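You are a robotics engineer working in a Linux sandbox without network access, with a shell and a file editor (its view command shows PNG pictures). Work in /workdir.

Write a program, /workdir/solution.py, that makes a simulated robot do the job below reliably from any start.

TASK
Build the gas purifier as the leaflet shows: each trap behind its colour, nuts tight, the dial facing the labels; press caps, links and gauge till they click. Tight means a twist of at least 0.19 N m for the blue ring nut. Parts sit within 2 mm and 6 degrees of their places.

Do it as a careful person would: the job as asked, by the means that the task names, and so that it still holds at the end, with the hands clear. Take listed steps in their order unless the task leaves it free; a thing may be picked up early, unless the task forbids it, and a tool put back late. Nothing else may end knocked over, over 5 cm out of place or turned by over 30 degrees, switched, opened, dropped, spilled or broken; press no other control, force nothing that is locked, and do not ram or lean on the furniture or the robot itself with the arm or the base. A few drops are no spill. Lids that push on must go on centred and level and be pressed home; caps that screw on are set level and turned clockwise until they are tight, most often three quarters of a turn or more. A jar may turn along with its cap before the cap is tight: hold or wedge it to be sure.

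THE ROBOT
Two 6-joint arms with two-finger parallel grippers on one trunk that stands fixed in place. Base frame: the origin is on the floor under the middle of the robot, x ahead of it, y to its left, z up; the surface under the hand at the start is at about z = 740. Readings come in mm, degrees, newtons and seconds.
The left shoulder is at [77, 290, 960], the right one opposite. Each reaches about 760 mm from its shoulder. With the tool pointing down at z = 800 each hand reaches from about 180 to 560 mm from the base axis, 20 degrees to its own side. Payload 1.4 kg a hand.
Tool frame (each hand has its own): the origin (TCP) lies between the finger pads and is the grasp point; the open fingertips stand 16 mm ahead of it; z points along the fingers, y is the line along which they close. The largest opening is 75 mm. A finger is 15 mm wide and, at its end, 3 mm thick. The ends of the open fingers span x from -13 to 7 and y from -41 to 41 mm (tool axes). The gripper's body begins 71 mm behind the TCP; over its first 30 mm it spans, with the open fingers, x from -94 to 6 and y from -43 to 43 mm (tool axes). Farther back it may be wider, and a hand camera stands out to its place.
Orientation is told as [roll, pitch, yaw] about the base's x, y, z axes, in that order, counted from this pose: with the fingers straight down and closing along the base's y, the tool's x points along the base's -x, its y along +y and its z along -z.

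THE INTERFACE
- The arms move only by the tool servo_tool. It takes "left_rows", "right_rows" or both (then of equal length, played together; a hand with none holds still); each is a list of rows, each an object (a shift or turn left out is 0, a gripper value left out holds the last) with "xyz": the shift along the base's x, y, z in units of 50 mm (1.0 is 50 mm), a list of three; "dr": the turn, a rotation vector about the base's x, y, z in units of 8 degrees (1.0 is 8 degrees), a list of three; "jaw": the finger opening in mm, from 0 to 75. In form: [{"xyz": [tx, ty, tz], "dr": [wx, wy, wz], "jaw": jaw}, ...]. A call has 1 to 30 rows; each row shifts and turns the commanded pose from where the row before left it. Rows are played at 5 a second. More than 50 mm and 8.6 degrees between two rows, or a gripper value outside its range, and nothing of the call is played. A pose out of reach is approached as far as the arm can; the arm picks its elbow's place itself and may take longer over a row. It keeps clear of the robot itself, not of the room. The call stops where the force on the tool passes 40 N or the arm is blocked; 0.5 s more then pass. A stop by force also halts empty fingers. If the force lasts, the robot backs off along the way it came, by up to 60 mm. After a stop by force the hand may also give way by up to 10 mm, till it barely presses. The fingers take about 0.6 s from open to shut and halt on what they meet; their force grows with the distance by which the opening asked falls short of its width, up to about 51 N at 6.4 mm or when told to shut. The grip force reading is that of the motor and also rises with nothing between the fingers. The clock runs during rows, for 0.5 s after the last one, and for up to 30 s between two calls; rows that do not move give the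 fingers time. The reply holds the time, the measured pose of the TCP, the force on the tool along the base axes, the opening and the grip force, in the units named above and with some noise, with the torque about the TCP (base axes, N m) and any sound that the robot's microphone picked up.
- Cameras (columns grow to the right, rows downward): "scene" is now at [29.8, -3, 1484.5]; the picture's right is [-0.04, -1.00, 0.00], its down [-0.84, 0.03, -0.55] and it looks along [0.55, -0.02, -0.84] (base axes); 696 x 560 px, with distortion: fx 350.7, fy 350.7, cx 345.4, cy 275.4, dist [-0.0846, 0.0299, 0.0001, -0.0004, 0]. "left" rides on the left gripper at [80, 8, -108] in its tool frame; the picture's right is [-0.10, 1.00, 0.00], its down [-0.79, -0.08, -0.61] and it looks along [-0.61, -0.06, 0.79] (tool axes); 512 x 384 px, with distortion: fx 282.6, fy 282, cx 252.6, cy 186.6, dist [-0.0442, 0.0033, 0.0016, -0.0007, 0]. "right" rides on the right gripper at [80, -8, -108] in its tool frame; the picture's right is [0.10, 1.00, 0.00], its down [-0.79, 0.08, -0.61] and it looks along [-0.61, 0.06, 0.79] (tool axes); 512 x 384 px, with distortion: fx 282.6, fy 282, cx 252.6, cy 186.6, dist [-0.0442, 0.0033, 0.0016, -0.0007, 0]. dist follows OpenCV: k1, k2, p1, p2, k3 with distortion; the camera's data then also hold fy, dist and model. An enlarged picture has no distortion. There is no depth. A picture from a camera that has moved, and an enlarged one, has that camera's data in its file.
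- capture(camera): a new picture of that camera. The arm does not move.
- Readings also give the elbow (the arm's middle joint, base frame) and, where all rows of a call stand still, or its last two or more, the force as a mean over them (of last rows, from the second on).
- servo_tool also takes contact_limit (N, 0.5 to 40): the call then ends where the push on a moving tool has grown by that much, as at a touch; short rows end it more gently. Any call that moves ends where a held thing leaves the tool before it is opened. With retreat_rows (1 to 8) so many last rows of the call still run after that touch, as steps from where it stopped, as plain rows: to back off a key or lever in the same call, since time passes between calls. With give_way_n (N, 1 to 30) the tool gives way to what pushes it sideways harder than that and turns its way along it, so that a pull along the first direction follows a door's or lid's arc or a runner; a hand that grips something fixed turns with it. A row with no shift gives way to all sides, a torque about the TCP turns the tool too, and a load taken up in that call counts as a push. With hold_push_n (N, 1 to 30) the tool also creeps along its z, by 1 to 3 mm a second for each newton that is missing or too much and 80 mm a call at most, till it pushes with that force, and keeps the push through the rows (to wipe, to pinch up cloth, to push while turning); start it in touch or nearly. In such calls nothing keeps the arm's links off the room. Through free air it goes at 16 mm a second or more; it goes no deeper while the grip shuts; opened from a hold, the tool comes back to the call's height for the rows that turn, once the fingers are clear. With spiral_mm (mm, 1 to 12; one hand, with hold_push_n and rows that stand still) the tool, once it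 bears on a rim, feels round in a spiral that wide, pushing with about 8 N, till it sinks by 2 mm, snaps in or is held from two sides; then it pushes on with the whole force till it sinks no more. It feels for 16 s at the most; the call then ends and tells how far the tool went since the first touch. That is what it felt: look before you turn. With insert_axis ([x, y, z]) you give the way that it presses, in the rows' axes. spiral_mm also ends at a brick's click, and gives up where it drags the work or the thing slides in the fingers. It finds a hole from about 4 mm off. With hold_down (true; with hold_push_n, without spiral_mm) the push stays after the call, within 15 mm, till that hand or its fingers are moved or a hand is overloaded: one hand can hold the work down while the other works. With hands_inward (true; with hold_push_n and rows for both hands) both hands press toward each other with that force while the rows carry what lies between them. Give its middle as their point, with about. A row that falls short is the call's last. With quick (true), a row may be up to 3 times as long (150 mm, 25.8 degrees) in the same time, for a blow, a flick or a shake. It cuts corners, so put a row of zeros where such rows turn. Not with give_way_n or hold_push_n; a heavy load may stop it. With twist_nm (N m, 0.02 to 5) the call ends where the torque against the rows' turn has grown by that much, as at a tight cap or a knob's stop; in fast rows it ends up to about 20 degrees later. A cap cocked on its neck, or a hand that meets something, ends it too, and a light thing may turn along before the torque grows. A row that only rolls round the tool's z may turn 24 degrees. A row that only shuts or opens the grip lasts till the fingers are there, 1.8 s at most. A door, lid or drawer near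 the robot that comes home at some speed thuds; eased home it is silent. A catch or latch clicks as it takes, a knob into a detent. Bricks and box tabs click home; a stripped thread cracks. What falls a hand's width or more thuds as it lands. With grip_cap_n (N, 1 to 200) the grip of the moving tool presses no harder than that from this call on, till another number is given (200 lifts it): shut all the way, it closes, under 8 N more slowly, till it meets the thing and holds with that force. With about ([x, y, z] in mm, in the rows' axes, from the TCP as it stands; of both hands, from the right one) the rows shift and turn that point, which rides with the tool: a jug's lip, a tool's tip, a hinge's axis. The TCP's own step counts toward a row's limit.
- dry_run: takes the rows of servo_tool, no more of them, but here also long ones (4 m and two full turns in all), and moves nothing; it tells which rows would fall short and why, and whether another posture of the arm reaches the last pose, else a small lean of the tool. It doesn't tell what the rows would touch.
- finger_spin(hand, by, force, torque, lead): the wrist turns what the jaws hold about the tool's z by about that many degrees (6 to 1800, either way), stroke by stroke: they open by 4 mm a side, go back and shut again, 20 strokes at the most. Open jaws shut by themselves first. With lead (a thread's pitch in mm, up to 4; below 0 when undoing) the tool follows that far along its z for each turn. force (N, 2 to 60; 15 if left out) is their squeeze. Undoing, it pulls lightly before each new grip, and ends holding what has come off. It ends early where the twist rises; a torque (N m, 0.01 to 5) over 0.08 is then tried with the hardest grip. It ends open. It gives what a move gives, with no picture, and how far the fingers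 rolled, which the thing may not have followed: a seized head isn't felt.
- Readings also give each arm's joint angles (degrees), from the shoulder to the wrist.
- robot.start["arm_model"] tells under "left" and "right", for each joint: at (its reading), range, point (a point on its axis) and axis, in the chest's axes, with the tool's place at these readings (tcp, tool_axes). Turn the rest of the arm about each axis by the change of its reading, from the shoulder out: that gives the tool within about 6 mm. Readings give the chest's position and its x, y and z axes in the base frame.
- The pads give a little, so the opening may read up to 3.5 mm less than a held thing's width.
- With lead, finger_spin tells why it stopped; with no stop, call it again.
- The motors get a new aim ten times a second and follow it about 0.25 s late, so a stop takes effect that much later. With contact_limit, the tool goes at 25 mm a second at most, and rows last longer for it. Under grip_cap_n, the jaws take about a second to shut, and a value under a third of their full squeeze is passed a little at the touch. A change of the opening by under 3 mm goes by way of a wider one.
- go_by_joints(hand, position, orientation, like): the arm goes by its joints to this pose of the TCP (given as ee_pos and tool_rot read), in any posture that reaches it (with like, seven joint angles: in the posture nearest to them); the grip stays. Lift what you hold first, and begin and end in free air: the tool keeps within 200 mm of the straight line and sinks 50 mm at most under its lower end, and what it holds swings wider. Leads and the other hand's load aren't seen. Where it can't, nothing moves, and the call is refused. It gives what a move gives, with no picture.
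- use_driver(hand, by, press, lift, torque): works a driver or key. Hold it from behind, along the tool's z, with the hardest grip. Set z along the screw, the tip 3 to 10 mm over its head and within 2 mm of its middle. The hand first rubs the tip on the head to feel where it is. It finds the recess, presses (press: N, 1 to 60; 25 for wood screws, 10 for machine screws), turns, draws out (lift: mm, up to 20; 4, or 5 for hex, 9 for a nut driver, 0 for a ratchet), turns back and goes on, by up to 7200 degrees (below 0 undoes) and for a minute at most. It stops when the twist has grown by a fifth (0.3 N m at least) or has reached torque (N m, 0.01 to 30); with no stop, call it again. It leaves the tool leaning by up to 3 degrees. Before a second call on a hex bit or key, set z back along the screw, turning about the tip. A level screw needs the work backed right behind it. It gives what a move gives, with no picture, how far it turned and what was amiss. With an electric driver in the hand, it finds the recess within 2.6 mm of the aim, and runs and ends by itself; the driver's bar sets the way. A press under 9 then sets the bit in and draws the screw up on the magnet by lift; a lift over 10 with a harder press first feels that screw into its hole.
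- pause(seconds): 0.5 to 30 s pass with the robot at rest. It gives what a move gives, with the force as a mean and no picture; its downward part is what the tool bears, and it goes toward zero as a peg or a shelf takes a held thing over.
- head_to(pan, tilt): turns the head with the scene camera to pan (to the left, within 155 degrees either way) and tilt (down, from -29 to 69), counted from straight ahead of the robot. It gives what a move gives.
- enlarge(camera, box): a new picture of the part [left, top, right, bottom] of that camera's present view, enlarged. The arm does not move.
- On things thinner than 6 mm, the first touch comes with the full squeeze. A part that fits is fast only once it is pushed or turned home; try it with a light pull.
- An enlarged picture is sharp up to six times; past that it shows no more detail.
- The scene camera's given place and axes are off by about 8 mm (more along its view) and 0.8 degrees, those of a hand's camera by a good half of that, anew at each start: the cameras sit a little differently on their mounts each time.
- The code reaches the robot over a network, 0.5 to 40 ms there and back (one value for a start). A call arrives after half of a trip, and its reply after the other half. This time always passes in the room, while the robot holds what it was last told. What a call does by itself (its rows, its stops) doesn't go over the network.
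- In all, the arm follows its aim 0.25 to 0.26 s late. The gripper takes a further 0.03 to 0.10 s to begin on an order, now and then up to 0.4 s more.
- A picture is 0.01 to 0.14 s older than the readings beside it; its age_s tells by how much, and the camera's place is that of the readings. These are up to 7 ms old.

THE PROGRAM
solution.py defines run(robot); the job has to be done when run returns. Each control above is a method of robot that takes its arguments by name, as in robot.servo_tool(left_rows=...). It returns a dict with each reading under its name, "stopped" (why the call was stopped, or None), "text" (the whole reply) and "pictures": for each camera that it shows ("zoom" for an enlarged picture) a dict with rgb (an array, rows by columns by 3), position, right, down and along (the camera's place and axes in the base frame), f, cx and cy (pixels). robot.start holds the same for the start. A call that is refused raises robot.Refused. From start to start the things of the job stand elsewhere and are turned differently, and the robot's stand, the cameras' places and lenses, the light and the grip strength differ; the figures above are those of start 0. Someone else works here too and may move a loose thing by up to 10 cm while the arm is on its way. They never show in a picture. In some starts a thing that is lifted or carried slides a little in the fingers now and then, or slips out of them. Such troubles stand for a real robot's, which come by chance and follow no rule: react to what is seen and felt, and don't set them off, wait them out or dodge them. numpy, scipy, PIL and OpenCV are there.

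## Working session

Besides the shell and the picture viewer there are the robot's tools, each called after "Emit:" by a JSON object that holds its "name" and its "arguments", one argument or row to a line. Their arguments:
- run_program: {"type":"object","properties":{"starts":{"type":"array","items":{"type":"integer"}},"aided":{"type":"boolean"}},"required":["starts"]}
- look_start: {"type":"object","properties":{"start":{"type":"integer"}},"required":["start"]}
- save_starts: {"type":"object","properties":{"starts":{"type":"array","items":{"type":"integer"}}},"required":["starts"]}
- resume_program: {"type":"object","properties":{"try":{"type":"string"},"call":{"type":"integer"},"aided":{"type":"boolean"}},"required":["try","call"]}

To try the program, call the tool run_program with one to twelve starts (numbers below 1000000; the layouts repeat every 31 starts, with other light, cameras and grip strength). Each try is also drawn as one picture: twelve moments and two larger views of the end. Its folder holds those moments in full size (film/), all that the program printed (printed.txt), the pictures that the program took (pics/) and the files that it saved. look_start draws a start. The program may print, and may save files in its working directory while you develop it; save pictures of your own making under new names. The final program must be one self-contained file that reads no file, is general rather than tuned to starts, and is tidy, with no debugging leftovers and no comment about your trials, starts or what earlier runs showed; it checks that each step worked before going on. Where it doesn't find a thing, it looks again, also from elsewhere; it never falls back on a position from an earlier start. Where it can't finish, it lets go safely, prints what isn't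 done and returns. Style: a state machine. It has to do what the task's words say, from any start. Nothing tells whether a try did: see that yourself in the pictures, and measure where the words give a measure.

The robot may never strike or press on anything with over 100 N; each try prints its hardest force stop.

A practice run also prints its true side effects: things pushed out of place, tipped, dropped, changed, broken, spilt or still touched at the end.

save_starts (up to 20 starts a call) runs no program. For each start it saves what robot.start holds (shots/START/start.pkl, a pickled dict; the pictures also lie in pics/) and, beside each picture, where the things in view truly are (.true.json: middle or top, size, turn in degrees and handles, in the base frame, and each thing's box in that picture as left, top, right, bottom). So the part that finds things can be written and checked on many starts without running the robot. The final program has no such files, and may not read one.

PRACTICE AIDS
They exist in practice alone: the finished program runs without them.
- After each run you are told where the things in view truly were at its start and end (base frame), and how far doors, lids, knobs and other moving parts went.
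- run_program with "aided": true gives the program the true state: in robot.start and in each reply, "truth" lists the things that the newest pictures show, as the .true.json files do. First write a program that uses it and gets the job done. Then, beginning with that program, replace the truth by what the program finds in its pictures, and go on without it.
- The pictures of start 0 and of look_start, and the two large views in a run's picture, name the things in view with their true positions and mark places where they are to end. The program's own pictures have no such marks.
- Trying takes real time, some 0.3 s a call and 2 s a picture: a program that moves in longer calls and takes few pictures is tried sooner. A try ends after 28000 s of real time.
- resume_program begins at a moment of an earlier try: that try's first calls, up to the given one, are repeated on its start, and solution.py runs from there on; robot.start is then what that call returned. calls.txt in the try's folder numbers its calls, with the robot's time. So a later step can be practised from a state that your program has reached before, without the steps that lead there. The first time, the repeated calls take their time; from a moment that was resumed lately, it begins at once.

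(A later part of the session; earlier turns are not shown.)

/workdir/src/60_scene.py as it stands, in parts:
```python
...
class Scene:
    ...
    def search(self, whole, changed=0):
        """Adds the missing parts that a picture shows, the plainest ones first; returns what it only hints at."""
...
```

```bash
cd /workdir; cat src/60_scene.py
```

```text
# ---------------------------------------------------------------- finding the things

STOCK = {SEAL: 3, **{trap: 1 for trap in TRAPS}, SLEEVE: 3, NUT: 3, CAP: 3, LINK: 2, GAUGE: 1}
CELL, REACH, SHARP_FOCUS = 3.0, 880.0, 1300.0


def best_of(things, count=1):
    return sorted(things, key=lambda thing: -thing.merit)[:count]


def grid(reach, step, rise=0.0):
    ticks = [step * np.arange(-(size // step), size // step + 1) for size in (reach, reach, rise)]
    return np.stack(np.meshgrid(*ticks), -1).reshape(-1, 3)


def top_down(view, mask, low, high, z, cell):
    """A mask of the view as seen from straight above a level: rows along x, columns along y."""
    xs, ys = (np.arange(low[i], high[i], cell) for i in range(2))
    points = np.stack(np.meshgrid(xs, ys, [z], indexing="ij"), -1)[:, :, 0]
    return cv2.remap(np.uint8(255) * (mask > 0), view.project(points).astype(np.float32), None, cv2.INTER_NEAREST)


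def cover(mask, view, points, value, width=0):
    """Fills the outline of the points in a mask of the view."""
    if (carry(inverse(view.pose), points)[:, 2] > 20).all():
        hull = cv2.convexHull(view.project(points).astype(np.int32))
        cv2.fillConvexPoly(mask, hull, value)
        cv2.polylines(mask, [hull], True, value, max(width, 1))


class Scene:
    """Where the table, the plate, the boards and the parts are, as far as the cameras have shown it."""

    def __init__(self, link):
        self.link = link
        self.head, self.view, self.earlier, self.correction = None, None, None, np.eye(4)
        self.outline, self.low, self.high = np.zeros((4, 3)), np.zeros(2), np.zeros(2)
        self.plate, self.boards, self.furniture = None, [], []
        self.loose, self.held, self.fitted, self.suspects = [], [], [], []

    def things(self, *without):
        return [thing for thing in [self.plate, *self.boards, *self.loose, *self.fitted] if thing and thing not in without]

    def landmarks(self, *without):
        return [thing.body for thing in self.things(*without)]

    def screens(self, view, thing):
        """The bodies that may hide a thing."""
        ray = unit(thing.middle - view.eye)
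        return [other.body for other in self.things(thing)
                if norm(np.cross(other.middle - view.eye, ray)) < other.kind.radius + thing.kind.radius]

    def room(self, *without):
        floors = [slab(2000, 2000, 0, TABLE)] + [board.solids[0] for board in self.boards]
        return Room(floors, self.furniture + [solid for thing in self.things(*without)
                                              for solid in thing.solids[thing in self.boards:]])

    def missing(self):
        return [kind for kind, count in STOCK.items()
                if sum(thing.kind is kind for thing in self.things() + self.held) < count]

    def inside_table(self, points):
        """How far points lie inside the table's edge."""
        inward = unit(self.outline.mean(0) - (self.outline + np.roll(self.outline, 1, 0)) / 2)
        return (points @ inward.T - np.sum(self.outline * inward, 1)).min(-1)

    def floor(self, points):
        """The height of the table, board or plate below each point."""
        height = np.full(len(points), TABLE)
        for thing in self.things(*self.loose, *self.fitted):
            T, half_x, half_y, _, half_z = thing.solids[0]
            height[(np.abs(carry(inverse(T), points)[:, :2]) < (half_x - 2, half_y - 2)).all(1)] = T[2, 3] + half_z
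        return height

    def settled(self, view, thing):
        """The thing's pose, moved along the line of sight till it rests on what is below it."""
        ray = thing.middle - view.eye
        steps = np.outer(np.arange(-30, 30.1, 0.5), ray / ray[2])
        ends = thing.corners[np.argsort(thing.corners[:, 2])[:40]]
        points = np.vstack([ends, (ends + ends[::-1]) / 2]) + steps[:, None]
        floor = self.floor(points.reshape(-1, 3)).reshape(len(steps), -1)
        for board in self.boards[:thing.kind is SEAL]:
            for post, *_ in board.solids[1:]:
                floor[norm((thing.middle + steps - post[:3, 3])[:, :2], axis=1) < 12] = TABLE + SEAL_POST
        return shift(steps[np.argmax((points[..., 2] - floor).min(1) > -0.1)]) @ thing.pose

    # ---- recognising one thing

    def paint_share(self, view, thing, screens):
        """The share of a thing's visible surface that has its colour, less that of the colour all round it."""
        shares = []
        for colour, points in thing.kind.shape.paints.items():
            points = carry(thing.pose, points)
            points = points[view.shows(points)]
            for shape, T in [thing.body, *screens, *view.screens]:
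                points = points[~shape.hides(carry(inverse(T), points), carry(inverse(T), view.eye))]
            cols, rows = view.project(points).round().astype(int).T
            shares += [view.colours[colour][rows, cols]] * bool(len(points))
        if not shares:
            return 0.5
        share = np.average([np.mean(seen) for seen in shares], weights=[min(len(seen), 8) for seen in shares])
        grown = view.project(thing.corners + 4 * unit(thing.corners - thing.middle))
        hull = cv2.convexHull(grown.astype(np.float32))[:, 0]
        halo = view.on_level(np.vstack([np.linspace(a, b, int(norm(b - a) / 2) + 1, endpoint=False)
                                        for a, b in zip(hull, np.roll(hull, 1, 0))]), TABLE)
        cols, rows = view.project(halo[view.shows(halo) & (self.inside_table(halo) > 6)]).round().astype(int).T
        spill = 1.5 * view.colours[thing.kind.colour][rows, cols].sum()
        spill += 4 * (thing.kind is GAUGE) * view.colours["copper"][rows, cols].sum()
        return share * (1 - (not thing.kind.shape.clear) * spill / len(halo))

    def match(self, views, thing, lean=0.03):
        """Fits a thing's pose to the views, letting it lean by so many degrees, and notes its merit from 0 to 1."""
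        screens = [self.screens(view, thing) for view in views]
        prior = belief((5, 5, 0.1 + 0.3 * lean * (len(views) > 1)), (lean, lean, 12))
        if thing.kind.round:
            prior = prior + belief(1e3, (1e3, 1e3, 0.5), thing.pose[:3, :3])
        for widths in ((4, 2), (1.5, 0.9)):
            sightings = [(view, *visible_edges(view, [thing.body], near)) for view, near in zip(views, screens)]
            fit = align(sightings, thing.middle, prior, widths=widths)
            thing.pose = fit.motion @ thing.pose
            if thing.kind in STOCK and len(views) == 1:
                thing.pose = self.settled(views[0], thing)
        if len(views) > 1:
            fit.score = np.mean([align([sighting], thing.middle, belief(1, 0.3), fit.motion, (2, 0.9)).score
                                 for sighting in sightings])
        painted = np.mean([self.paint_share(view, thing, near) for view, near in zip(views, screens)])
        seen = np.sqrt(fit.count / (sum(len(visible_edges(view.whole, [thing.body])[0]) for view in views) + 10))
        thing.merit = fit.score * seen * (0.2 + 0.8 * painted) * thing.likelihood
        return thing

    def guesses(self, views, kind, poses, shifts):
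        """A thing for each pose, with the shift that suits it best; the likeliest first."""
        found = []
        for T in poses:
            votes = np.zeros(len(shifts))
            for view in views:
                points, tangents = visible_edges(view.whole, [(kind.shape, T)])
                if len(points) > 20:
                    tinted = view.tinted(kind.colour, carry(T, kind.shape.paints[kind.colour][::2]), shifts)
                    votes += view.votes(points, tangents, shifts) * (0.3 + tinted ** 2)
            found.append(Thing(kind, shift(shifts[votes.argmax()]) @ T, votes.max()))
        return best_of(found, len(found))

    def recognise(self, views, kind, spots, count):
        """The best fitting things of a kind near spots of the first view."""
        view, postures = views[0], kind.postures(7)
        anchor, reach = kind.middle, 40 if kind is SLEEVE else 0.6 * kind.radius
        if kind is PLATE:
            anchor, reach = np.array([*KNOB, 44]), 8
        if kind in BOARDS:
            postures, reach = [spin(EZ, angle * DEG) for angle in np.arange(-4.5, 5, 1.5)], 60
        crowds = []
        for spot in spots:
            poses = []
            for T in postures:
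                height = carry(T, anchor)[2] - (kind in STOCK) * carry(T, kind.corners)[:, 2].min()
                floor = self.floor(view.on_level([spot], TABLE + 4 + height))[0]
                poses.append(shift(view.on_level(spot, floor + height) - carry(T, anchor)) @ T)
            crowd = self.guesses(views, kind, poses, grid(reach, 2.5))
            many = 3 if kind in (LINK, GAUGE) else 1
            crowds.append(crowd[:5 * many] + [thing for thing in crowd[5 * many:] if thing.upright][:many])
        crowds.sort(key=lambda crowd: -crowd[0].merit * (0.6 if kind in STOCK and not self.plausible(crowd[0]) else 1))
        crowds = [[thing for thing in crowd if thing.merit >= 0.65 * abs(crowd[0].merit)] for crowd in crowds[:count]]
        return [best for crowd in crowds
                for best in best_of([self.match(views, thing) for thing in crowd])]

    def leaning(self, views, thing, anyhow=False):
        """The thing, or one that fits clearly better because it leans on something: a little, or anyhow."""
        kind, tried = thing.kind, [copy(thing)]
        shifts = grid(7.5, 2.5, 12.5 * (len(views) > 1)) * (1, 1, 1 + 0.6 * anyhow)
        ray = thing.middle - views[0].eye
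        shifts[:, :2] += shifts[:, 2:] * ray[:2] / ray[2]
        for base in [thing.pose, thing.reversed][:1 if anyhow or kind in (SEAL, LINK) else 2]:
            poses = base @ (kind.attitudes() if anyhow else kind.tilts())
            tried += self.guesses(views, kind, poses, shifts)[:12 if anyhow else 3]
        return best_of([self.match(views, other, 10) for other in tried] + [thing])[0]

    # ---- searching a picture

    def spots(self, view, mask, size, count, brink=False):
        """The places where a mask is densest over the table or its brink, on the scale of so many mm."""
        low, high = self.low - 60, (REACH, self.high[1] + 60)
        above = top_down(view, mask, low, high, TABLE, CELL)
        inside = self.inside_table(np.insert(low + CELL * np.stack(np.indices(above.shape), -1), 2, TABLE, -1))
        above[((inside > 9) == brink) | (inside < -36)] = 0
        for T, half_x, half_y, *_ in self.furniture:
            foot = (rectangle(*T[:2, 3], half_x + 9, half_y + 9, TABLE)[:, :2] - low) / CELL
            cv2.fillConvexPoly(above, foot[:, ::-1].astype(np.int32), 0)
        above = cv2.GaussianBlur(above.astype(np.float32), (0, 0), size / CELL, borderType=cv2.BORDER_CONSTANT)
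        rows, cols = np.nonzero((above == cv2.dilate(above, np.ones((9, 9)))) & (above > 8))
        order = np.argsort(-above[rows, cols])[:count]
        return view.project(np.c_[low + CELL * np.c_[rows, cols][order], np.full(len(order), TABLE)])

    def unexplained(self, view, changed):
        """The part of a picture that shows no known thing, nor the edge of a board or of the table."""
        free = np.full(view.rgb.shape[:2], 255, np.uint8)
        width = int(3 * view.f / (view.eye[2] - TABLE))

        def trace(points, tangents, thickness):
            ends = np.stack([view.project(points + side * 3 * tangents) for side in (-1, 1)], 1)
            cv2.polylines(free, ends.astype(np.int32), False, 0, thickness)

        rim = Shape()
        rim.loop(self.outline, 6)
        trace(*visible_edges(view, [(rim, np.eye(4))]), 3 * width)
        for board in self.boards:
            trace(*visible_edges(view, [board.body]), width)
            cover(free, view, carry(board.pose, rectangle(-117, 0, 6, 45, BOARD_TOP)), 0, width)
        for T, half_x, half_y, rounding, half_z in self.furniture + self.plate.solids:
            size = np.array([half_x + rounding, half_y + rounding, half_z])
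            cover(free, view, carry(T, block(-size, size)), 0, width)
        free |= changed
        pixels = np.argwhere(free[4::8, 4::8])[:, ::-1] * 8 + 4
        for shape, T in view.screens:
            ends = carry(inverse(T), view.eye + 2000 * view.rays(pixels))
            for col, row in pixels[shape.hides(ends, carry(inverse(T), view.eye), 2)]:
                free[row - 4:row + 4, col - 4:col + 4] = 0
        for thing in self.loose + self.fitted:
            if thing.kind.shape.clear:
                trace(*visible_edges(view, [thing.body]), width)
            else:
                cover(free, view, thing.corners, 0, width)
        return free

    def plausible(self, thing):
        """Whether a thing would be over the table and not inside another."""
        core = np.insert(carry(thing.pose, thing.kind.core), 3, 0.2 * thing.kind.middle[2], 1)
        return self.inside_table(thing.middle) > -5 and clearance(core, self.room(thing, *self.boards).solids) > -1

    def hints(self, view, kind, thorough):
        """The spots of a picture where a part of a kind may be."""
        if kind.shape.clear:
            edgy = cv2.resize(cv2.inRange(norm(view.field, axis=2), 0.12, 9), view.size)
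            grey = (view.colours["clear"] > view.colours["black"]) * view.free
            for board in self.boards:
                cover(grey, view, board.corners, 0)
            return np.vstack([self.spots(view, edgy, 14, 26), self.spots(view, grey, 14, 8),
                              self.spots(view, edgy, 14, 6 * thorough, True)])
        coloured = view.colours[kind.colour] * view.free
        spots = [self.spots(view, coloured, 8, 2 * STOCK[kind] + 6), self.spots(view, coloured, 8, 4 * thorough, True)]
        if kind is GAUGE and thorough:
            spots.append(self.spots(view, view.colours["copper"] * view.free, 5, 3))
        return np.vstack(spots)

    def search(self, whole, changed=0):
        """Adds the missing parts that a picture shows, the plainest ones first; returns what it only hints at."""
        found = []
        for least in (0.42, 0.3, 0.18):
            if not self.missing():
                break
            view, found = whole.only(self.unexplained(whole, changed)), []
            for kind in self.missing():
                spots = self.hints(view, kind, least < 0.4)
                found += self.recognise([view], kind, spots, STOCK[kind] + (7 if kind.shape.clear else 2) + (least < 0.2))
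            found = [self.leaning([view], thing) if 0.6 * least < thing.merit < 0.55 and not thing.kind.shape.clear
                     else thing for thing in found]
            for thing in best_of(found, len(found)):
                if thing.merit > least and thing.kind in self.missing() and self.plausible(thing):
                    self.loose.append(thing)
        return best_of([thing for thing in found if thing.kind in self.missing() and thing not in self.loose], len(found))

    def find_table(self, view):
        low, cell = np.array([60.0, -900]), 2.0
        above = top_down(view, view.colours["table"], low, (1300, 900), TABLE, cell)
        above = cv2.morphologyEx(above, cv2.MORPH_OPEN, np.ones((8, 8)))
        _, labels, stats, _ = cv2.connectedComponentsWithStats(cv2.morphologyEx(above, cv2.MORPH_CLOSE, np.ones((31, 31))))
        if len(stats) < 2:
            raise Setback("no table in view")
        cells = np.argwhere(labels == 1 + stats[1:, cv2.CC_STAT_AREA].argmax())
        corners = low + cell * cv2.boxPoints(cv2.minAreaRect(cells))
        self.outline = np.c_[corners, np.full(4, TABLE)]
        self.low, self.high = corners.min(0), corners.max(0)

    def find_furniture(self, view):
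        """Fences off the big things that stand at the back of the table, from their feet on."""
        cell, strip = 4.0, 8
        other = 255 - top_down(view, view.colours["table"], self.low, self.high, TABLE, cell)
        for thing in self.things():
            outline = view.on_level(view.project(thing.corners), TABLE)[:, :2]
            hull = cv2.convexHull(((outline - self.low) / cell)[:, ::-1].astype(np.int32))
            cv2.fillConvexPoly(other, hull, 0)
        other = cv2.morphologyEx(cv2.medianBlur(other, 13), cv2.MORPH_OPEN, np.ones((21, 21)), borderValue=0)
        self.furniture = []
        for first in range(0, other.shape[1], strip):
            rows = np.flatnonzero(other[:, first:first + strip].any(1))
            if len(rows):
                x, y = self.low + cell * np.array([rows[0], first + strip / 2])
                self.furniture.append(slab(200, cell * strip / 2, TABLE, TABLE + 300, shift(x + 198, y, 0)))

    def find_plate(self, view):
        """The plate's pose, found from its red knob."""
        bare = copy(self)
        bare.plate, bare.boards, bare.fitted = None, [], []
        for plate in best_of(bare.recognise([view], PLATE, self.spots(view, view.colours["red"], 6, 8), 2)):
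            if plate.merit > 0.22:
                return plate.pose
        raise Setback("the plate is not in view")

    def follow_plate(self, view):
        """How the plate has moved, with all that is built on it."""
        built, pivot = self.landmarks(*self.loose, *self.boards), self.plate.middle
        for mm, angles, least in (5, [0], 0.54), (40, range(-60, 61, 3), 0.33):
            fits = []
            for turning in [about(pivot, turn(angle * DEG * EZ)) for angle in angles]:
                edges = visible_edges(view, [(shape, turning @ T) for shape, T in built])
                fit = seek([(view, *edges)], pivot, belief((mm, mm, 0.001), (0.001, 0.001, 1.5)), 2)
                fits.append((fit.score, fit.motion @ turning))
            self.plate.merit, motion = max(fits, key=lambda fit: fit[0])
            if self.plate.merit > least:
                return motion
        return self.find_plate(view) @ inverse(self.plate.pose)

    def find_boards(self, view):
        light = view.colours["light"].astype(np.uint8)
        cover(light, view, self.plate.corners, 0)
        found = [self.recognise([view], kind, self.spots(view, light, 60, 5), 4) for kind in BOARDS]
        pairs = [[a, b] for a in found[0] for b in found[1] if norm(a.middle - b.middle) > 225]
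        self.boards = max(pairs, key=lambda pair: pair[0].merit + pair[1].merit, default=[])

    def level(self, view):
        """Corrects the head camera's height and tilt, so that the plate and the boards lie flat on the table."""
        information, pull = belief((0.01, 0.01, 12), (1, 1, 0.001)), np.zeros(6)
        for thing in self.things():
            fit = align([(view, *visible_edges(view, [thing.body]))], thing.middle, belief(20, 2), widths=(4, 2, 1, 1))
            weight = np.linalg.inv(np.linalg.inv(fit.information)[2:5, 2:5] + np.diag([0.7, 0.1 * DEG, 0.1 * DEG]) ** 2)
            rates = np.eye(6)
            rates[:3, 3:] = np.cross(np.eye(3), thing.middle - view.eye).T
            information += rates[2:5].T @ weight @ rates[2:5]
            pull -= rates[2:5].T @ weight @ screw_of(fit.motion, thing.middle)[2:5]
            thing.pose = fit.motion @ thing.pose
        motion = screw(np.linalg.solve(information, pull), view.eye)
        for thing in self.things():
            T = motion @ thing.pose
            thing.pose = shift(*T[:2, 3], TABLE) @ spin(EZ, heading(T[:, 0]))
        view.pose, self.correction = motion @ view.pose, motion @ self.correction

    # ---- the head camera

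    def photograph(self, screens=()):
        """Takes a sharp picture of the table, put together from enlarged parts."""
        head, scale = self.head, SHARP_FOCUS / self.head.f
        area = head.project(block((*self.low, TABLE), (REACH, self.high[1], TABLE + 70))).clip(0, head.size - 1)
        first, span = area.min(0), np.ptp(area, axis=0)
        counts = np.ceil(span * scale / (0.85 * head.size))
        middles = first + span * (np.argwhere(np.ones(counts.astype(int))) + 0.5) / counts
        tiles = [self.link.zoom("scene", head.pose, [head.eye + 100 * ray], scale) for ray in head.rays(middles)]
        width, height = (span * scale).astype(int) // 2 * 2
        right, down, along, position = head.given[:3].T
        cx, cy = (head.centre - first) * scale
        self.view = view = View(dict(rgb=np.zeros((height, width, 3), np.uint8), f=SHARP_FOCUS, cx=cx, cy=cy,
                                     right=right, down=down, along=along, position=position))
        for tile in [head] + tiles:
            warp = view.lens @ view.given[:3, :3].T @ tile.given[:3, :3] @ np.linalg.inv(tile.lens)
            cv2.warpPerspective(tile.rgb, warp, (width, height), view.rgb, cv2.INTER_CUBIC, cv2.BORDER_TRANSPARENT)
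        view.pose, view.screens = head.pose, list(screens)
        return view

    def survey(self):
        """Finds the table and all that is big on it."""
        self.link.call("head_to", pan=0, tilt=58)
        self.head, self.correction = self.link.zoom("scene", np.eye(4), [EZ], 1), np.eye(4)
        self.plate, self.boards, self.furniture = None, [], []
        self.find_table(self.head)
        view = self.photograph()
        self.plate = Thing(PLATE, self.find_plate(view))
        self.level(view)
        self.find_boards(view)
        self.level(view)
        self.head.pose = self.correction @ self.head.given
        self.find_table(self.head)
        self.find_furniture(self.head)

    def update(self, screens):
        """Looks whether all is still where it was and, if no arm screens the view, searches for what is not."""
        view = self.photograph(screens)
        motion = self.follow_plate(view)
        for thing in [self.plate, *self.fitted]:
            thing.pose = motion @ thing.pose
        if min((self.match([view], board).merit for board in self.boards), default=0) < 0.15:
            self.boards = []
            self.find_boards(view)
        self.loose = [thing for thing in self.loose if self.still_there(view, thing)]
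        if screens:
            return
        small = cv2.blur(view.rgb, (5, 5))[::2, ::2]
        changed = cv2.absdiff(small, small if self.earlier is None else self.earlier).max(2) > 14
        changed = cv2.morphologyEx(np.uint8(255) * changed, cv2.MORPH_OPEN, np.ones((3, 3)))
        changed = cv2.resize(cv2.dilate(changed, np.ones((11, 11))), view.size, interpolation=cv2.INTER_NEAREST)
        self.suspects = self.search(view, changed)
        if self.earlier is None or not self.missing():
            self.earlier = small.copy()

    def still_there(self, view, thing):
        """Checks a loose thing against a new picture and follows a small move; a hidden one counts as there."""
        seen = [len(visible_edges(view, [thing.body], screens)[0]) for screens in (self.screens(view, thing), ())]
        if seen[0] < max(0.4 * seen[1], 40):
            return True
        before, pixel = thing.pose, view.project(thing.middle)
        self.match([view], thing)
        if norm(view.project(thing.middle) - pixel) < 2 and not thing.upright:
            thing.pose = before
        return thing.merit > 0.2

    # ---- a hand's camera

    def locate(self, view, thing, pivot, prior):
        """Fits a thing that is about where it is thought to be."""
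        return seek([(view, *visible_edges(view, [thing.body], self.screens(view, thing)))], pivot, prior)

    def find_flange(self, view, thing):
        """Turns a tube end for end if the picture shows its flange at the other end."""
        def support(T):
            points, tangents = visible_edges(view, [(thing.kind.shape, T)], self.screens(view, thing))
            fit = seek([(view, points, tangents)], thing.middle, belief((3, 3, 1.2), 2.5))
            rim = norm(carry(inverse(T), points)[:, :2], axis=1) > thing.kind.girth - 1
            flange = align([(view, points[rim], tangents[rim])], thing.middle, belief(1, 0.3), fit.motion, (2, 1))
            return fit.score + flange.score + 0.05 * T[2, 2]

        if support(thing.reversed) > support(thing.pose):
            lean, thing.pose = thing.lean, thing.reversed
            if lean < 2 * DEG:
                thing.pose = about(thing.middle, thing.righting) @ thing.pose

    def reconsider(self, view, thing):
        """Settles how a thing lies, from the head's picture and a hand's together."""
        views = [self.view, view]
        self.loose.remove(thing)
        found = self.recognise(views, thing.kind, [self.view.project(thing.middle)], 1) + [self.match(views, copy(thing))]
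        best = self.leaning(views, best_of(found)[0])
        if best.merit < 0.27:
            best = best_of([best, self.leaning(views, self.leaning(views, Thing(thing.kind, thing.pose), anyhow=True))])[0]
        self.loose.append(thing)
        if best.lean < 7 * DEG and not np.ptp(self.floor(best.corners)):
            best.pose = about(best.middle, best.righting) @ best.pose
        if abs((self.settled(self.view, best) - best.pose)[2, 3]) < 5:
            best.pose = self.settled(self.view, best)
        thing.pose = min((best.pose @ T for T in thing.kind.turns), key=lambda T: norm(T[:3, :3] - thing.pose[:3, :3]))
        thing.merit = best.merit
```

```bash
cd /workdir; cat src/40_kinematics.py; cat dev/hook.py; cat S L R
```

```text
# ---------------------------------------------------------------- the arms' kinematics and the hand's form

TABLE = 740.0
UPPER_ARM, FOREARM, CRANK = 264.0, np.hypot(245, 60), np.arctan2(245, 60)
WRIST, HAND, HAND_OFFSET = 74.0, 166.3, 44.0
LOWEST = np.radians([-130, -85, -60, -88, -88, -118])
HIGHEST = np.radians([130, 115, 84, 88, 88, 118])
STIFFNESS = 1000.0 * np.array([80, 80, 80, 10, 10, 10])
FRICTION = np.radians([0.25, 0.75, 0.45, 0.35, 0.3, 0.3])
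RUN_UP = np.radians([1.1, 1.8, 1.5, 1.6, 2.2, 1.6])
FINGERS_DOWN = np.diag([-1.0, 1, -1])
TIP, PALM, WIDEST = 16.3, -62.5, 75.0
TRUNK_EDGE = np.array([163.0, 0, 850])
GUARDED = np.array([(98, 0, -107, 12), (-47, -16, -72, 63), (-47, 16, -72, 63), (0, 0, 0, 43), (-44, 0, -166, 36)])


def chain(sign, q):
    """Axes of the six joints, points on them and the tool's pose, for one or many sets of angles."""
    a = np.moveaxis(np.asarray(q, float), -1, 0)[..., None]
    out, side = np.cos(a[0]) * EX + np.sin(a[0]) * EY, np.cos(a[0]) * EY - np.sin(a[0]) * EX

    def leaning(angle):
        return np.sin(angle) * out + np.cos(angle) * EZ

    root = np.array([60, 300 * sign, 960]) + 0 * out
    shoulder = root + 20 * out
    elbow = shoulder + UPPER_ARM * leaning(a[1])
    wrist = elbow + FOREARM * leaning(a[1] + a[2] + CRANK)
    up, ahead = leaning(a[1] + a[2] + a[3]), leaning(a[1] + a[2] + a[3] + np.pi / 2)
    knuckle = wrist + WRIST * ahead
    z, across = np.cos(a[4]) * ahead + np.sin(a[4]) * side, np.cos(a[4]) * side - np.sin(a[4]) * ahead
    x, y = np.sin(a[5]) * across - np.cos(a[5]) * up, np.cos(a[5]) * across + np.sin(a[5]) * up
    T = np.zeros(out.shape[:-1] + (4, 4))
    T[..., :3, :], T[..., 3, 3] = np.stack([x, y, z, knuckle + HAND * z + HAND_OFFSET * x], -1), 1
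    return (np.stack([EZ + 0 * out, side, side, side, up, z], -2),
            np.stack([root, shoulder, elbow, wrist, knuckle, knuckle], -2), T)


def fold(out, up):
    """Shoulder and elbow angles that bring the wrist so far out and up, or as near as they can."""
    bend = np.arccos(np.clip((out ** 2 + up ** 2 - UPPER_ARM ** 2 - FOREARM ** 2) / (2 * UPPER_ARM * FOREARM), -1, 1))
    return np.arctan2(out, up) - np.arctan2(FOREARM * np.sin(bend), UPPER_ARM + FOREARM * np.cos(bend)), bend - CRANK


def solve(sign, T):
    """Joint angles for one or many tool poses; a pose out of reach gets angles beyond the limits."""
    x, y, z, tcp = np.moveaxis(T[..., :3, :], (-1, -2), (0, 1))
    knuckle = tcp - HAND * z - HAND_OFFSET * x
    dx, dy, dz = knuckle[0] - 60, knuckle[1] - 300 * sign, knuckle[2] - 960
    base = np.arctan2(dy, dx)
    x_side, y_side, z_side = (np.cos(base) * v[1] - np.sin(base) * v[0] for v in (x, y, z))
    pitch = np.arctan2(-z[2], np.cos(base) * z[0] + np.sin(base) * z[1])
    shoulder, elbow = fold(np.hypot(dx, dy) - 20 - WRIST * np.cos(pitch), dz + WRIST * np.sin(pitch))
    return np.stack([base, shoulder, elbow, pitch - shoulder - elbow, np.arcsin(np.clip(z_side, -1, 1)),
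                     np.arctan2(x_side, y_side)], -1)


def leeway(q):
    """The angle by which the joints stay within their limits and the hand clear of the upper arm and the trunk."""
    folding = (69 + 12 * (1 - np.cos(q[..., 5]))) * DEG - q[..., 2] - 0.42 * q[..., 3]
    ahead, _, above = np.moveaxis(carry_all(chain(1, q)[2], GUARDED[:, :3]) - TRUNK_EDGE, -1, 0)
    trunk = (off_corner(ahead, above) - GUARDED[:, 3]).min(-1) * DEG / 2
    return np.min([np.minimum(q - LOWEST, HIGHEST - q).min(-1), folding, trunk], 0)


def raised(q, height, inward=0.0):
    """Joint angles with the wrist higher up and drawn in, and the hand turned as little as can be."""
    out = UPPER_ARM * np.sin(q[1]) + FOREARM * np.sin(q[1] + q[2] + CRANK) - inward
    up = UPPER_ARM * np.cos(q[1]) + FOREARM * np.cos(q[1] + q[2] + CRANK) + height
    shoulder, elbow = fold(np.clip(out, 130, np.sqrt(max(508 ** 2 - up ** 2, 130 ** 2))), up)
    wrist = np.clip(q[1] + q[2] + q[3] - shoulder - elbow, LOWEST[3] + 2 * DEG, HIGHEST[3] - 2 * DEG)
    return np.array([q[0], shoulder, elbow, wrist, q[4], q[5]])


def leaning_hand(azimuth, pitch, roll=0.0):
    """The tool's axes when it points down, leaning by pitch toward the azimuth."""
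    return spin(EZ, azimuth) @ spin(EY, -pitch) @ spin(EZ, roll) @ pose(FINGERS_DOWN)


FINGER_SECTIONS = np.array([(TIP, -5, 3), (12, -8, 3.7), (6, -13, 4.8), (-2, -19, 6.2), (-11, -24, 8), (-23, -32, 13),
                            (-35, -40, 18), (-48, -51, 24), (PALM, -60, 26)])
CAMERA_BOX = carry(shift(85, 0, -114) @ spin(EY, -37.7 * DEG), block((-21, -22, -12), (21, 22, 12)))


def finger_shape(side):
    """A finger whose pad lies in the tool's plane y = 0."""
    shape = Shape()
    mirror = np.array([1, side, 1])
    for a, b, step in (((7, 2.86, 15.5), (7, 7.67, -10.85), 1.5), ((7, 7.67, -10.85), (7, 22.9, -47), 1.5),
                       ((-5.7, 0.1, 15), (-18.1, 0.1, 0), 1.5), ((-18.1, 0.1, 0), (-34.6, 0.1, -27), 1.5),
                       ((6, 0.3, TIP), (-1, 0.3, TIP), 0.7), ((7, 0.9, TIP), (7, 2.1, TIP), 0.2)):
        shape.line(mirror * a, mirror * b, step)
    if side > 0:
        shape.line((7, 6, -60.3), (7, 23, -60.3), 1.5)
    for sections in (FINGER_SECTIONS[[0, 3, 4]], FINGER_SECTIONS[[4, 7, 8]]):
        shape.hull(mirror * [(x, y, z) for z, back, thick in sections for x in (back, 7) for y in (0, thick)])
    return shape


def body_shape():
    shape = Shape()
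    shape.hull(block((-94, -48, -100), (7, 48, -60)))
    shape.hull(CAMERA_BOX)
    shape.tube((-44, 0, -100), (-44, 0, -200), 36)
    shape.tube((85, 0, -130), (-20, 0, -125), 20)
    return shape


def hand_balls():
    """Balls that outline the hand with a margin: x, y, z, radius, and the side of the finger that carries each."""
    balls = [(x, side * y, z, 0, side) for side in (-1, 1) for z, back, thick in FINGER_SECTIONS
             for x in np.linspace(back, 7, 3 if z > -10 else 4) for y in (0, thick)]
    balls += [(x, y, PALM, 0, 0) for x in (7, -12, -30, -50, -70) for y in np.linspace(-45, 45, 7)]
    balls += [(-80, y, -70, 14, 0) for y in (-30, 0, 30)]
    balls += [(x, y, -88, 20, 0) for x in (-12, -44, -74) for y in (-26, 26)]
    balls += [(-44, 0, z, 38, 0) for z in (-115, -145, -175)]
    balls += [(x, 0, -130, 20, 0) for x in (10, 40, 70)]
    balls += [(*(a + b) / 2, 2, 0) for i, a in enumerate(CAMERA_BOX) for b in CAMERA_BOX[i:] if norm(a - b) < 52]
    balls = np.unique(np.round(balls, 2), axis=0)
    balls[:, 3] += 0.03 * norm(balls[:, :3] - (0, 0, TIP), axis=1)
    return balls


MOTOR_BALLS = np.array([(21 * np.cos(a), 21 * np.sin(a), 76, 20) for a in np.arange(6) * np.pi / 3] + [(0, 0, 50, 40)])
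FINGERS = {side: finger_shape(side) for side in (-1, 1)}
BODY = body_shape()
HAND_BALLS = hand_balls()


# ======== development hooks (not part of the final program)
import pickle,time,traceback,resource,sys,os
np.set_printoptions(precision=1,suppress=True,linewidth=200)
_f=open('log.txt','w');_N=dict(calls=0,pic=0,state='',fit=None,sight=None)
def log(*a): print(*[f'{x:.2f}' if isinstance(x,(float,np.floating)) else x for x in a],file=_f,flush=True)
def sd(d): return f'{d[:3]}{d[3:]/DEG}'
def pitch_of(T): return int(round(np.arccos(np.clip(-T[2,2],-1,1))/DEG))
def tilt_of(T): return int(round(np.arccos(np.clip(T[2,2],-1,1))/DEG))
def shot(v,pts,tag,k=1.5):
    im=cv2.resize(v.rgb,None,fx=k,fy=k,interpolation=cv2.INTER_CUBIC)
    for u,w in np.clip((v.project(pts)+.5)*k-.5,-99,9999): cv2.circle(im,(int(u*16),int(w*16)),9,(255,255,0),-1,cv2.LINE_AA,4)
    _N['pic']+=1;os.makedirs('v',exist_ok=True);cv2.imwrite(f'v/{_N["pic"]:03d}_{_N["state"]}_{tag}.jpg',im[...,::-1],[1,85]);return f'#{_N["pic"]}'
def patch(cls):
    def deco(fn):
        old=getattr(cls,fn.__name__);setattr(cls,fn.__name__,lambda *a,**k:fn(old,*a,**k))
    return deco
@patch(Link)
def call(old,s,name,**k):
    _N['calls']+=1;r=old(s,name,**k)
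    for l in r['text'].splitlines():
        if l.startswith('heard'): log('  !',l)
    if r['stopped']: log('  ! STOP',r['stopped'])
    for l in r['text'].splitlines():
        if 'out of reach' in l: log('  ! REACH',l[:300])
    for a in('left','right'):
        F=norm(r.get(a+'_ft_force',[0]))
        if F>16 and name=='servo_tool' and a+'_rows' in k and _N['state'] not in('press','slide'): log('  ! force',a,r[a+'_ft_force'])
    return r
_seek=seek
def keep(v,b,T,who):
    t=b.move.thing;os.makedirs('d',exist_ok=True);pickle.dump(dict(png=cv2.imencode('.png',v.rgb)[1],f=v.f,centre=v.centre,pose=v.pose,kind=t.kind.name,T=T,tool=b.move.arm.tool,gap=b.move.arm.gap,who=who),open(f'd/{_N["pic"]+1:03d}.pkl','wb'))
def seek(sightings,pivot,prior,count=3):
    f=_seek(sightings,pivot,prior,count);who=sys._getframe(1).f_code.co_name;v,P,_=sightings[0];P=carry(f.motion,P)
    if who in('follow_plate','support'): return f
    if who=='locate': who=sys._getframe(2).f_code.co_name
    if who=='see_load': _N['sight'].append((f,v));return f
    if who=='absorb' and sys._getframe(3).f_code.co_name=='find_goal' and f.score>.4: _N['fit']+=f' fix{f.score:.2f}/{f.count}';return f
    if who in('approach','check'): keep(v,_N['b'],f.motion@_N['b'].move.thing.pose,who)
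    log('  ',f'{shot(v,P,who)} {who} {f.score:.2f}/{f.count} {sd(screw_of(f.motion,pivot))}')
    return f
@patch(Builder)
def see_load(old,b,anew=False):
    first=anew
    _N['sight']=[];g=b.grip;r=old(b,first);f,v=max(_N['sight'],key=lambda s:s[0].score*s[0].count)
    if first: keep(v,b,b.load.pose,'see_load')
    _N['fit']=f'{shot(v,visible_edges(v,[b.load.body])[0],"load")} {f.score:.2f}/{f.count}'
    if first: log('   see_load',_N['fit'],sd(screw_of(b.grip@inverse(g),9*EZ)),true_of(b,b.load.pose,b.load.kind))
    return r
@patch(Scene)
def find_flange(old,s,v,t):
    T=t.pose;old(s,v,t)
    if T is not t.pose: log('   FLIPPED',shot(v,visible_edges(v,[t.body])[0],'flip'))
def true_of(b,T,kind):
    c=carry(T,kind.middle);tr=b.link.readings.get('truth',[]);ts=[t for t in tr if all(w in t['name'] for w in kind.name.split()) and ('cap' in t['name'])==(kind is CAP)];p=[t for t in tr if 'plate' in t['name']]
    if not ts or not p: return ''
    M=b.scene.plate.pose@inverse(pose(turn(EZ*p[0]['yaw']*DEG),p[0]['centre'][:2]+[740]));t=min(ts,key=lambda t:norm(carry(M,t['centre'])-c));return f'true{carry(M,t["centre"])-c}{t["tilt"]}'
@patch(Builder)
def miss(old,b):
    d=old(b);log('   miss',sd(d),_N['fit'],'F',b.move.arm.reading('ft_force'),true_of(b,b.load.pose,b.load.kind));return d
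@patch(Arm)
def play(old,a,*x,**k):
    old(a,*x,**k);b=_N.get('b')
    if VERBOSE and _N['state']=='grasp': m=b.move;log('    g',sd(screw_of(inverse(m.tool)@a.tool,np.zeros(3))),a.gap,a.reading('ft_force'),true_of(b,a.tool@inverse(m.thing.kind.grasps[m.grasp]),m.thing.kind))
@patch(Builder)
def note(old,b,state,e): log('SETBACK',state.name,str(e)[:75]+f' gap{b.move.arm.gap if b.move else 0}' if isinstance(e,Setback) else 'CRASH '+traceback.format_exc()[-700:]);return old(b,state,e)
@patch(Scene)
def update(old,s,screens):
    was=list(s.loose);P=s.plate.pose;old(s,screens);d=screw_of(s.plate.pose@inverse(P),s.plate.middle)
    ch=[f'-{t.kind.name}({t.merit:.2f})' for t in was if t not in s.loose]+[f'+{t.kind.name}{t.middle.round()}/{tilt_of(t.pose)}({t.merit:.2f})' for t in s.loose if t not in was]
    log('   plate',s.plate.merit,sd(d) if norm(d[:3])>1 or abs(d[5])>.01 else '',*ch,'MISSING'*bool(s.missing()),*[k.name for k in s.missing()],shot(s.view,visible_edges(s.view,s.landmarks())[0],'head',1))
@patch(Scene)
def reconsider(old,s,v,t):
    a=f'{t.middle}/{tilt_of(t.pose)}({t.merit:.2f})';old(s,v,t);log('   reconsider',a,f'{t.middle}/{tilt_of(t.pose)}({t.merit:.2f})',shot(v,visible_edges(v,[t.body])[0],'recon'))
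def _ids(link): return {**{k:v for k,v in globals().items() if isinstance(v,(type,Kind))},**{f'T{i}':k for i,k in enumerate([*TRAPS,*BOARDS])},'link':link}
def save(b):
    ids={id(v):k for k,v in _ids(b.link).items()};v,b.scene.view=b.scene.view,None;os.makedirs('s',exist_ok=True)
    for k in('tensor','field','colours'): b.scene.head.__dict__.pop(k,0)
    class P(pickle.Pickler):
        def persistent_id(s,o): return ids.get(id(o))
    with open(f's/{_N["calls"]}.pkl','wb') as f: P(f).dump((b,_N['state']))
    b.scene.view=v
def restore(path,link):
    ids=_ids(link)
    class U(pickle.Unpickler):
        def persistent_load(s,k): return ids[k]
    return U(open(path,'rb')).load()
def _wrap(name):
    old=getattr(Builder,name)
    def new(b):
        _N['state']=name;_N['b']=b;log(name.upper(),f'c{_N["calls"]} t{b.link.readings["time"]:.0f}')
        if name in('look','carry'): save(b)
        if name=='choose' and STOP(b): return State.END
        r=old(b);m=b.move
        if name=='choose' and r in(State.APPROACH,State.CARRY,State.TIGHTEN): log('MOVE',m.thing.kind.name,m.arm.side,f'cost{m.cost:.1f} g{m.grasp}',m.thing.middle.round(),f'p{pitch_of(m.tool)}>{pitch_of(m.goal@m.thing.kind.grasps[m.grasp])}','seat' if m.job else 'table',m.goal[:3,3].round(),f'stroke{m.stroke/DEG:.0f}'*bool(m.stroke))
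        if name=='grasp': log('   gap',m.arm.gap)
        if name=='tighten': log('   turned',m.job.turned/DEG,true_of(b,m.thing.pose,NUT))
        if name=='calibrate': log('  ',*[a.offsets/DEG for a in b.arms])
        return r
    setattr(Builder,name,new)
for _s in State:
    if _s is not State.END: _wrap(_s.name.lower())
STOP=lambda b:False
RESUME=None;VERBOSE=0
def run(robot):
    cv2.setNumThreads(1)
    try:
        if RESUME:
            robot.start['pictures']={c:robot.capture(camera=c)['pictures'][c] for c in('left','right','scene')}
            b,st=restore(RESUME,Link(robot));_N['calls']=int(RESUME.split('/')[-1][:-4])+3;b.run(State[st.upper()])
        else: Builder(robot).run()
    except Exception: log('CRASH',traceback.format_exc()[-900:])
    log('END cpu',time.process_time(),'MB',resource.getrusage(0).ru_maxrss//1024)
#!/bin/sh
# S run: one summary per start
for d in /workdir/runs/$1_*; do s=${d##*/}; echo "== $s $(( ${s##*start} % 31 )) $(grep -v '^ *$' $d/printed.txt | tail -1 | cut -c1-200) moves $(grep -c ^MOVE $d/log.txt) dabs $(awk '/^INSERT/{f=1;n=-1;next} /^[A-Z]/{if(f)printf "%d ",n;f=0} /miss/{n++}' $d/log.txt)"; /workdir/L $s | awk '/^MOVE/{m=$2" "$3} /^[A-Z]* c[0-9]/{c=$2} /SETBACK|CRASH|Error|! force|heard/&&!/snap/{print " ",c,m,":",$0}' | cut -c1-150 | sed 's/SETBACK //;s/stopped in row//' | head -${2:-12}; done
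#!/bin/sh
cat $(ls -d /workdir/runs/*$1 | tail -1)/log.txt | sed "s/  */ /g;s/\[ /[/g;s/ \]/]/g;s/array//g;s/'true', //g;s/np.float64//g;s/ ,/,/g"
#!/bin/sh
# R run from to [maxmiss]: compact log between calls
/workdir/L $1 | awk -v a=$2 -v b=$3 -v mm=${4:-6} '/^[A-Z_]* c[0-9]/{c=substr($2,2)+0;n=0} /^ miss/{if(++n>mm)next} c>=a&&c<b&&!/^(LOOK|CHOOSE|RECOVER|RELEASE|APPROACH|CHECK|GRASP|CARRY)|follow_plate|absorb 0.[4-9]|plate 0.[0-9]* #/' | sed 's/ fix0[^ ]*//;s/\. / /g;s/\.\]/]/g;s/ t[0-9]*$//' | cut -c1-${W:-150}
```

```bash
cd /workdir; cp -r src /tmp/src_bak_0245; for r in runs/041_* runs/039_*; do ./L ${r##*/} | awk -v r=${r##*/} '/^MOVE/{m=$2" "$3" "$4" "$5} /^INSERT/{f=1;n=0;next} /^[A-Z]/{f=0} f&&/^ miss/{if(++n==1)print r,m,$0}' ; done | python3 -c "
import sys,re,numpy as np
from collections import defaultdict
D=defaultdict(list)
for l in sys.stdin:
    m=re.search(r'miss \[(.*?)\]\[(.*?)\]',l);a=np.array(m.group(2).split(),float);t=np.hypot(*a[:2]);k=l.split()[1];D[k].append(t)
    if t>3: print(l[:110])
for k,v in D.items(): print(k,len(v),np.percentile(v,[50,90,100]).round(1))
"; W=140 ./R 041_start153 660 800 2 | head -60
```

```text
041_start128 link right cost11.7 g16  miss [-5.3 -1.4 11.4][-0.4 5.1 0.6] #217 0.68/206 fix0.55/1469 F [0. -0.
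041_start145 gauge right cost2.9 g170  miss [-2. 1.9 11.1][18.5 2.4 0.1] #237 0.66/149 fix0.60/639 F [2.4 1.6 
041_start145 gauge right cost4.6 g170  miss [-2.1 1.1 11.3][18. 2.4 0.2] #241 0.64/149 fix0.60/631 F [0.8 1.5 
041_start145 gauge right cost6.1 g170  miss [-3.2 1.2 10.4][18.4 2.6 0.1] #247 0.66/147 fix0.60/622 F [1.2 1.6
041_start145 gauge right cost8.3 g170  miss [-2.6 1.4 9.9][18.6 2.6 0.1] #251 0.66/147 fix0.61/611 F [1.7 1.1 
041_start145 gauge right cost9.5 g170  miss [-0.9 0.9 12.6][18.6 2.3 0.2] #256 0.68/149 fix0.61/628 F [0.7 -0.
seal 72 [0.4 0.7 1.9]
black 24 [0.7 1.  1.4]
green 24 [0.8 1.8 2.3]
orange 26 [0.8 1.1 1.3]
sleeve 73 [0.7 1.2 2.1]
nut 73 [0.6 0.9 1.1]
cap 72 [0.4 0.6 0.8]
link 51 [0.5 1.1 5.1]
gauge 27 [ 0.7 18.6 18.8]
MOVE nut left cost4.6 g13 [461 -113 757] p31>31 seat [562 106 772] 
 #153 approach 0.65/238 [0.3 -0.1 -0.1][-0 -0.1 0]
 gap 54.60
 see_load #154 0.57/212 [-0.2 0.3 -0.2][0 0.2 -0] true[-0.8 -2.8 -1.1]1
INSERT c676
 miss [-1 3 83.8][0.2 0.7 0.4] #155 0.60/201 F [-0.9 -0.7 -0.1] true[-0.7 -0.5 0.2]1
 miss [-1.5 -1 73][0.3 0.4 0.4] #156 0.62/185 F [0.6 1.1 -0.6] true[-0 -0.5 0]0
 #158 check 0.55/191 [0.3 0.4 -0.2][-0.2 0.1 0]
MOVE nut left cost6.6 g6 [562 106 781] p38>38 seat [562 106 769] stroke20
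TIGHTEN c699
SETBACK TIGHTEN the fingers missed the nut gap34.7
MOVE nut left cost6.8 g7 [562 106 781] p28>28 seat [562 106 769] stroke20
TIGHTEN c730
SETBACK TIGHTEN the fingers missed the nut gap35.1
MOVE nut left cost7.4 g7 [563 106 781] p28>28 seat [563 106 769] stroke20
TIGHTEN c781
 turned 570.00 true[0.5 0.5 0.4]0
```

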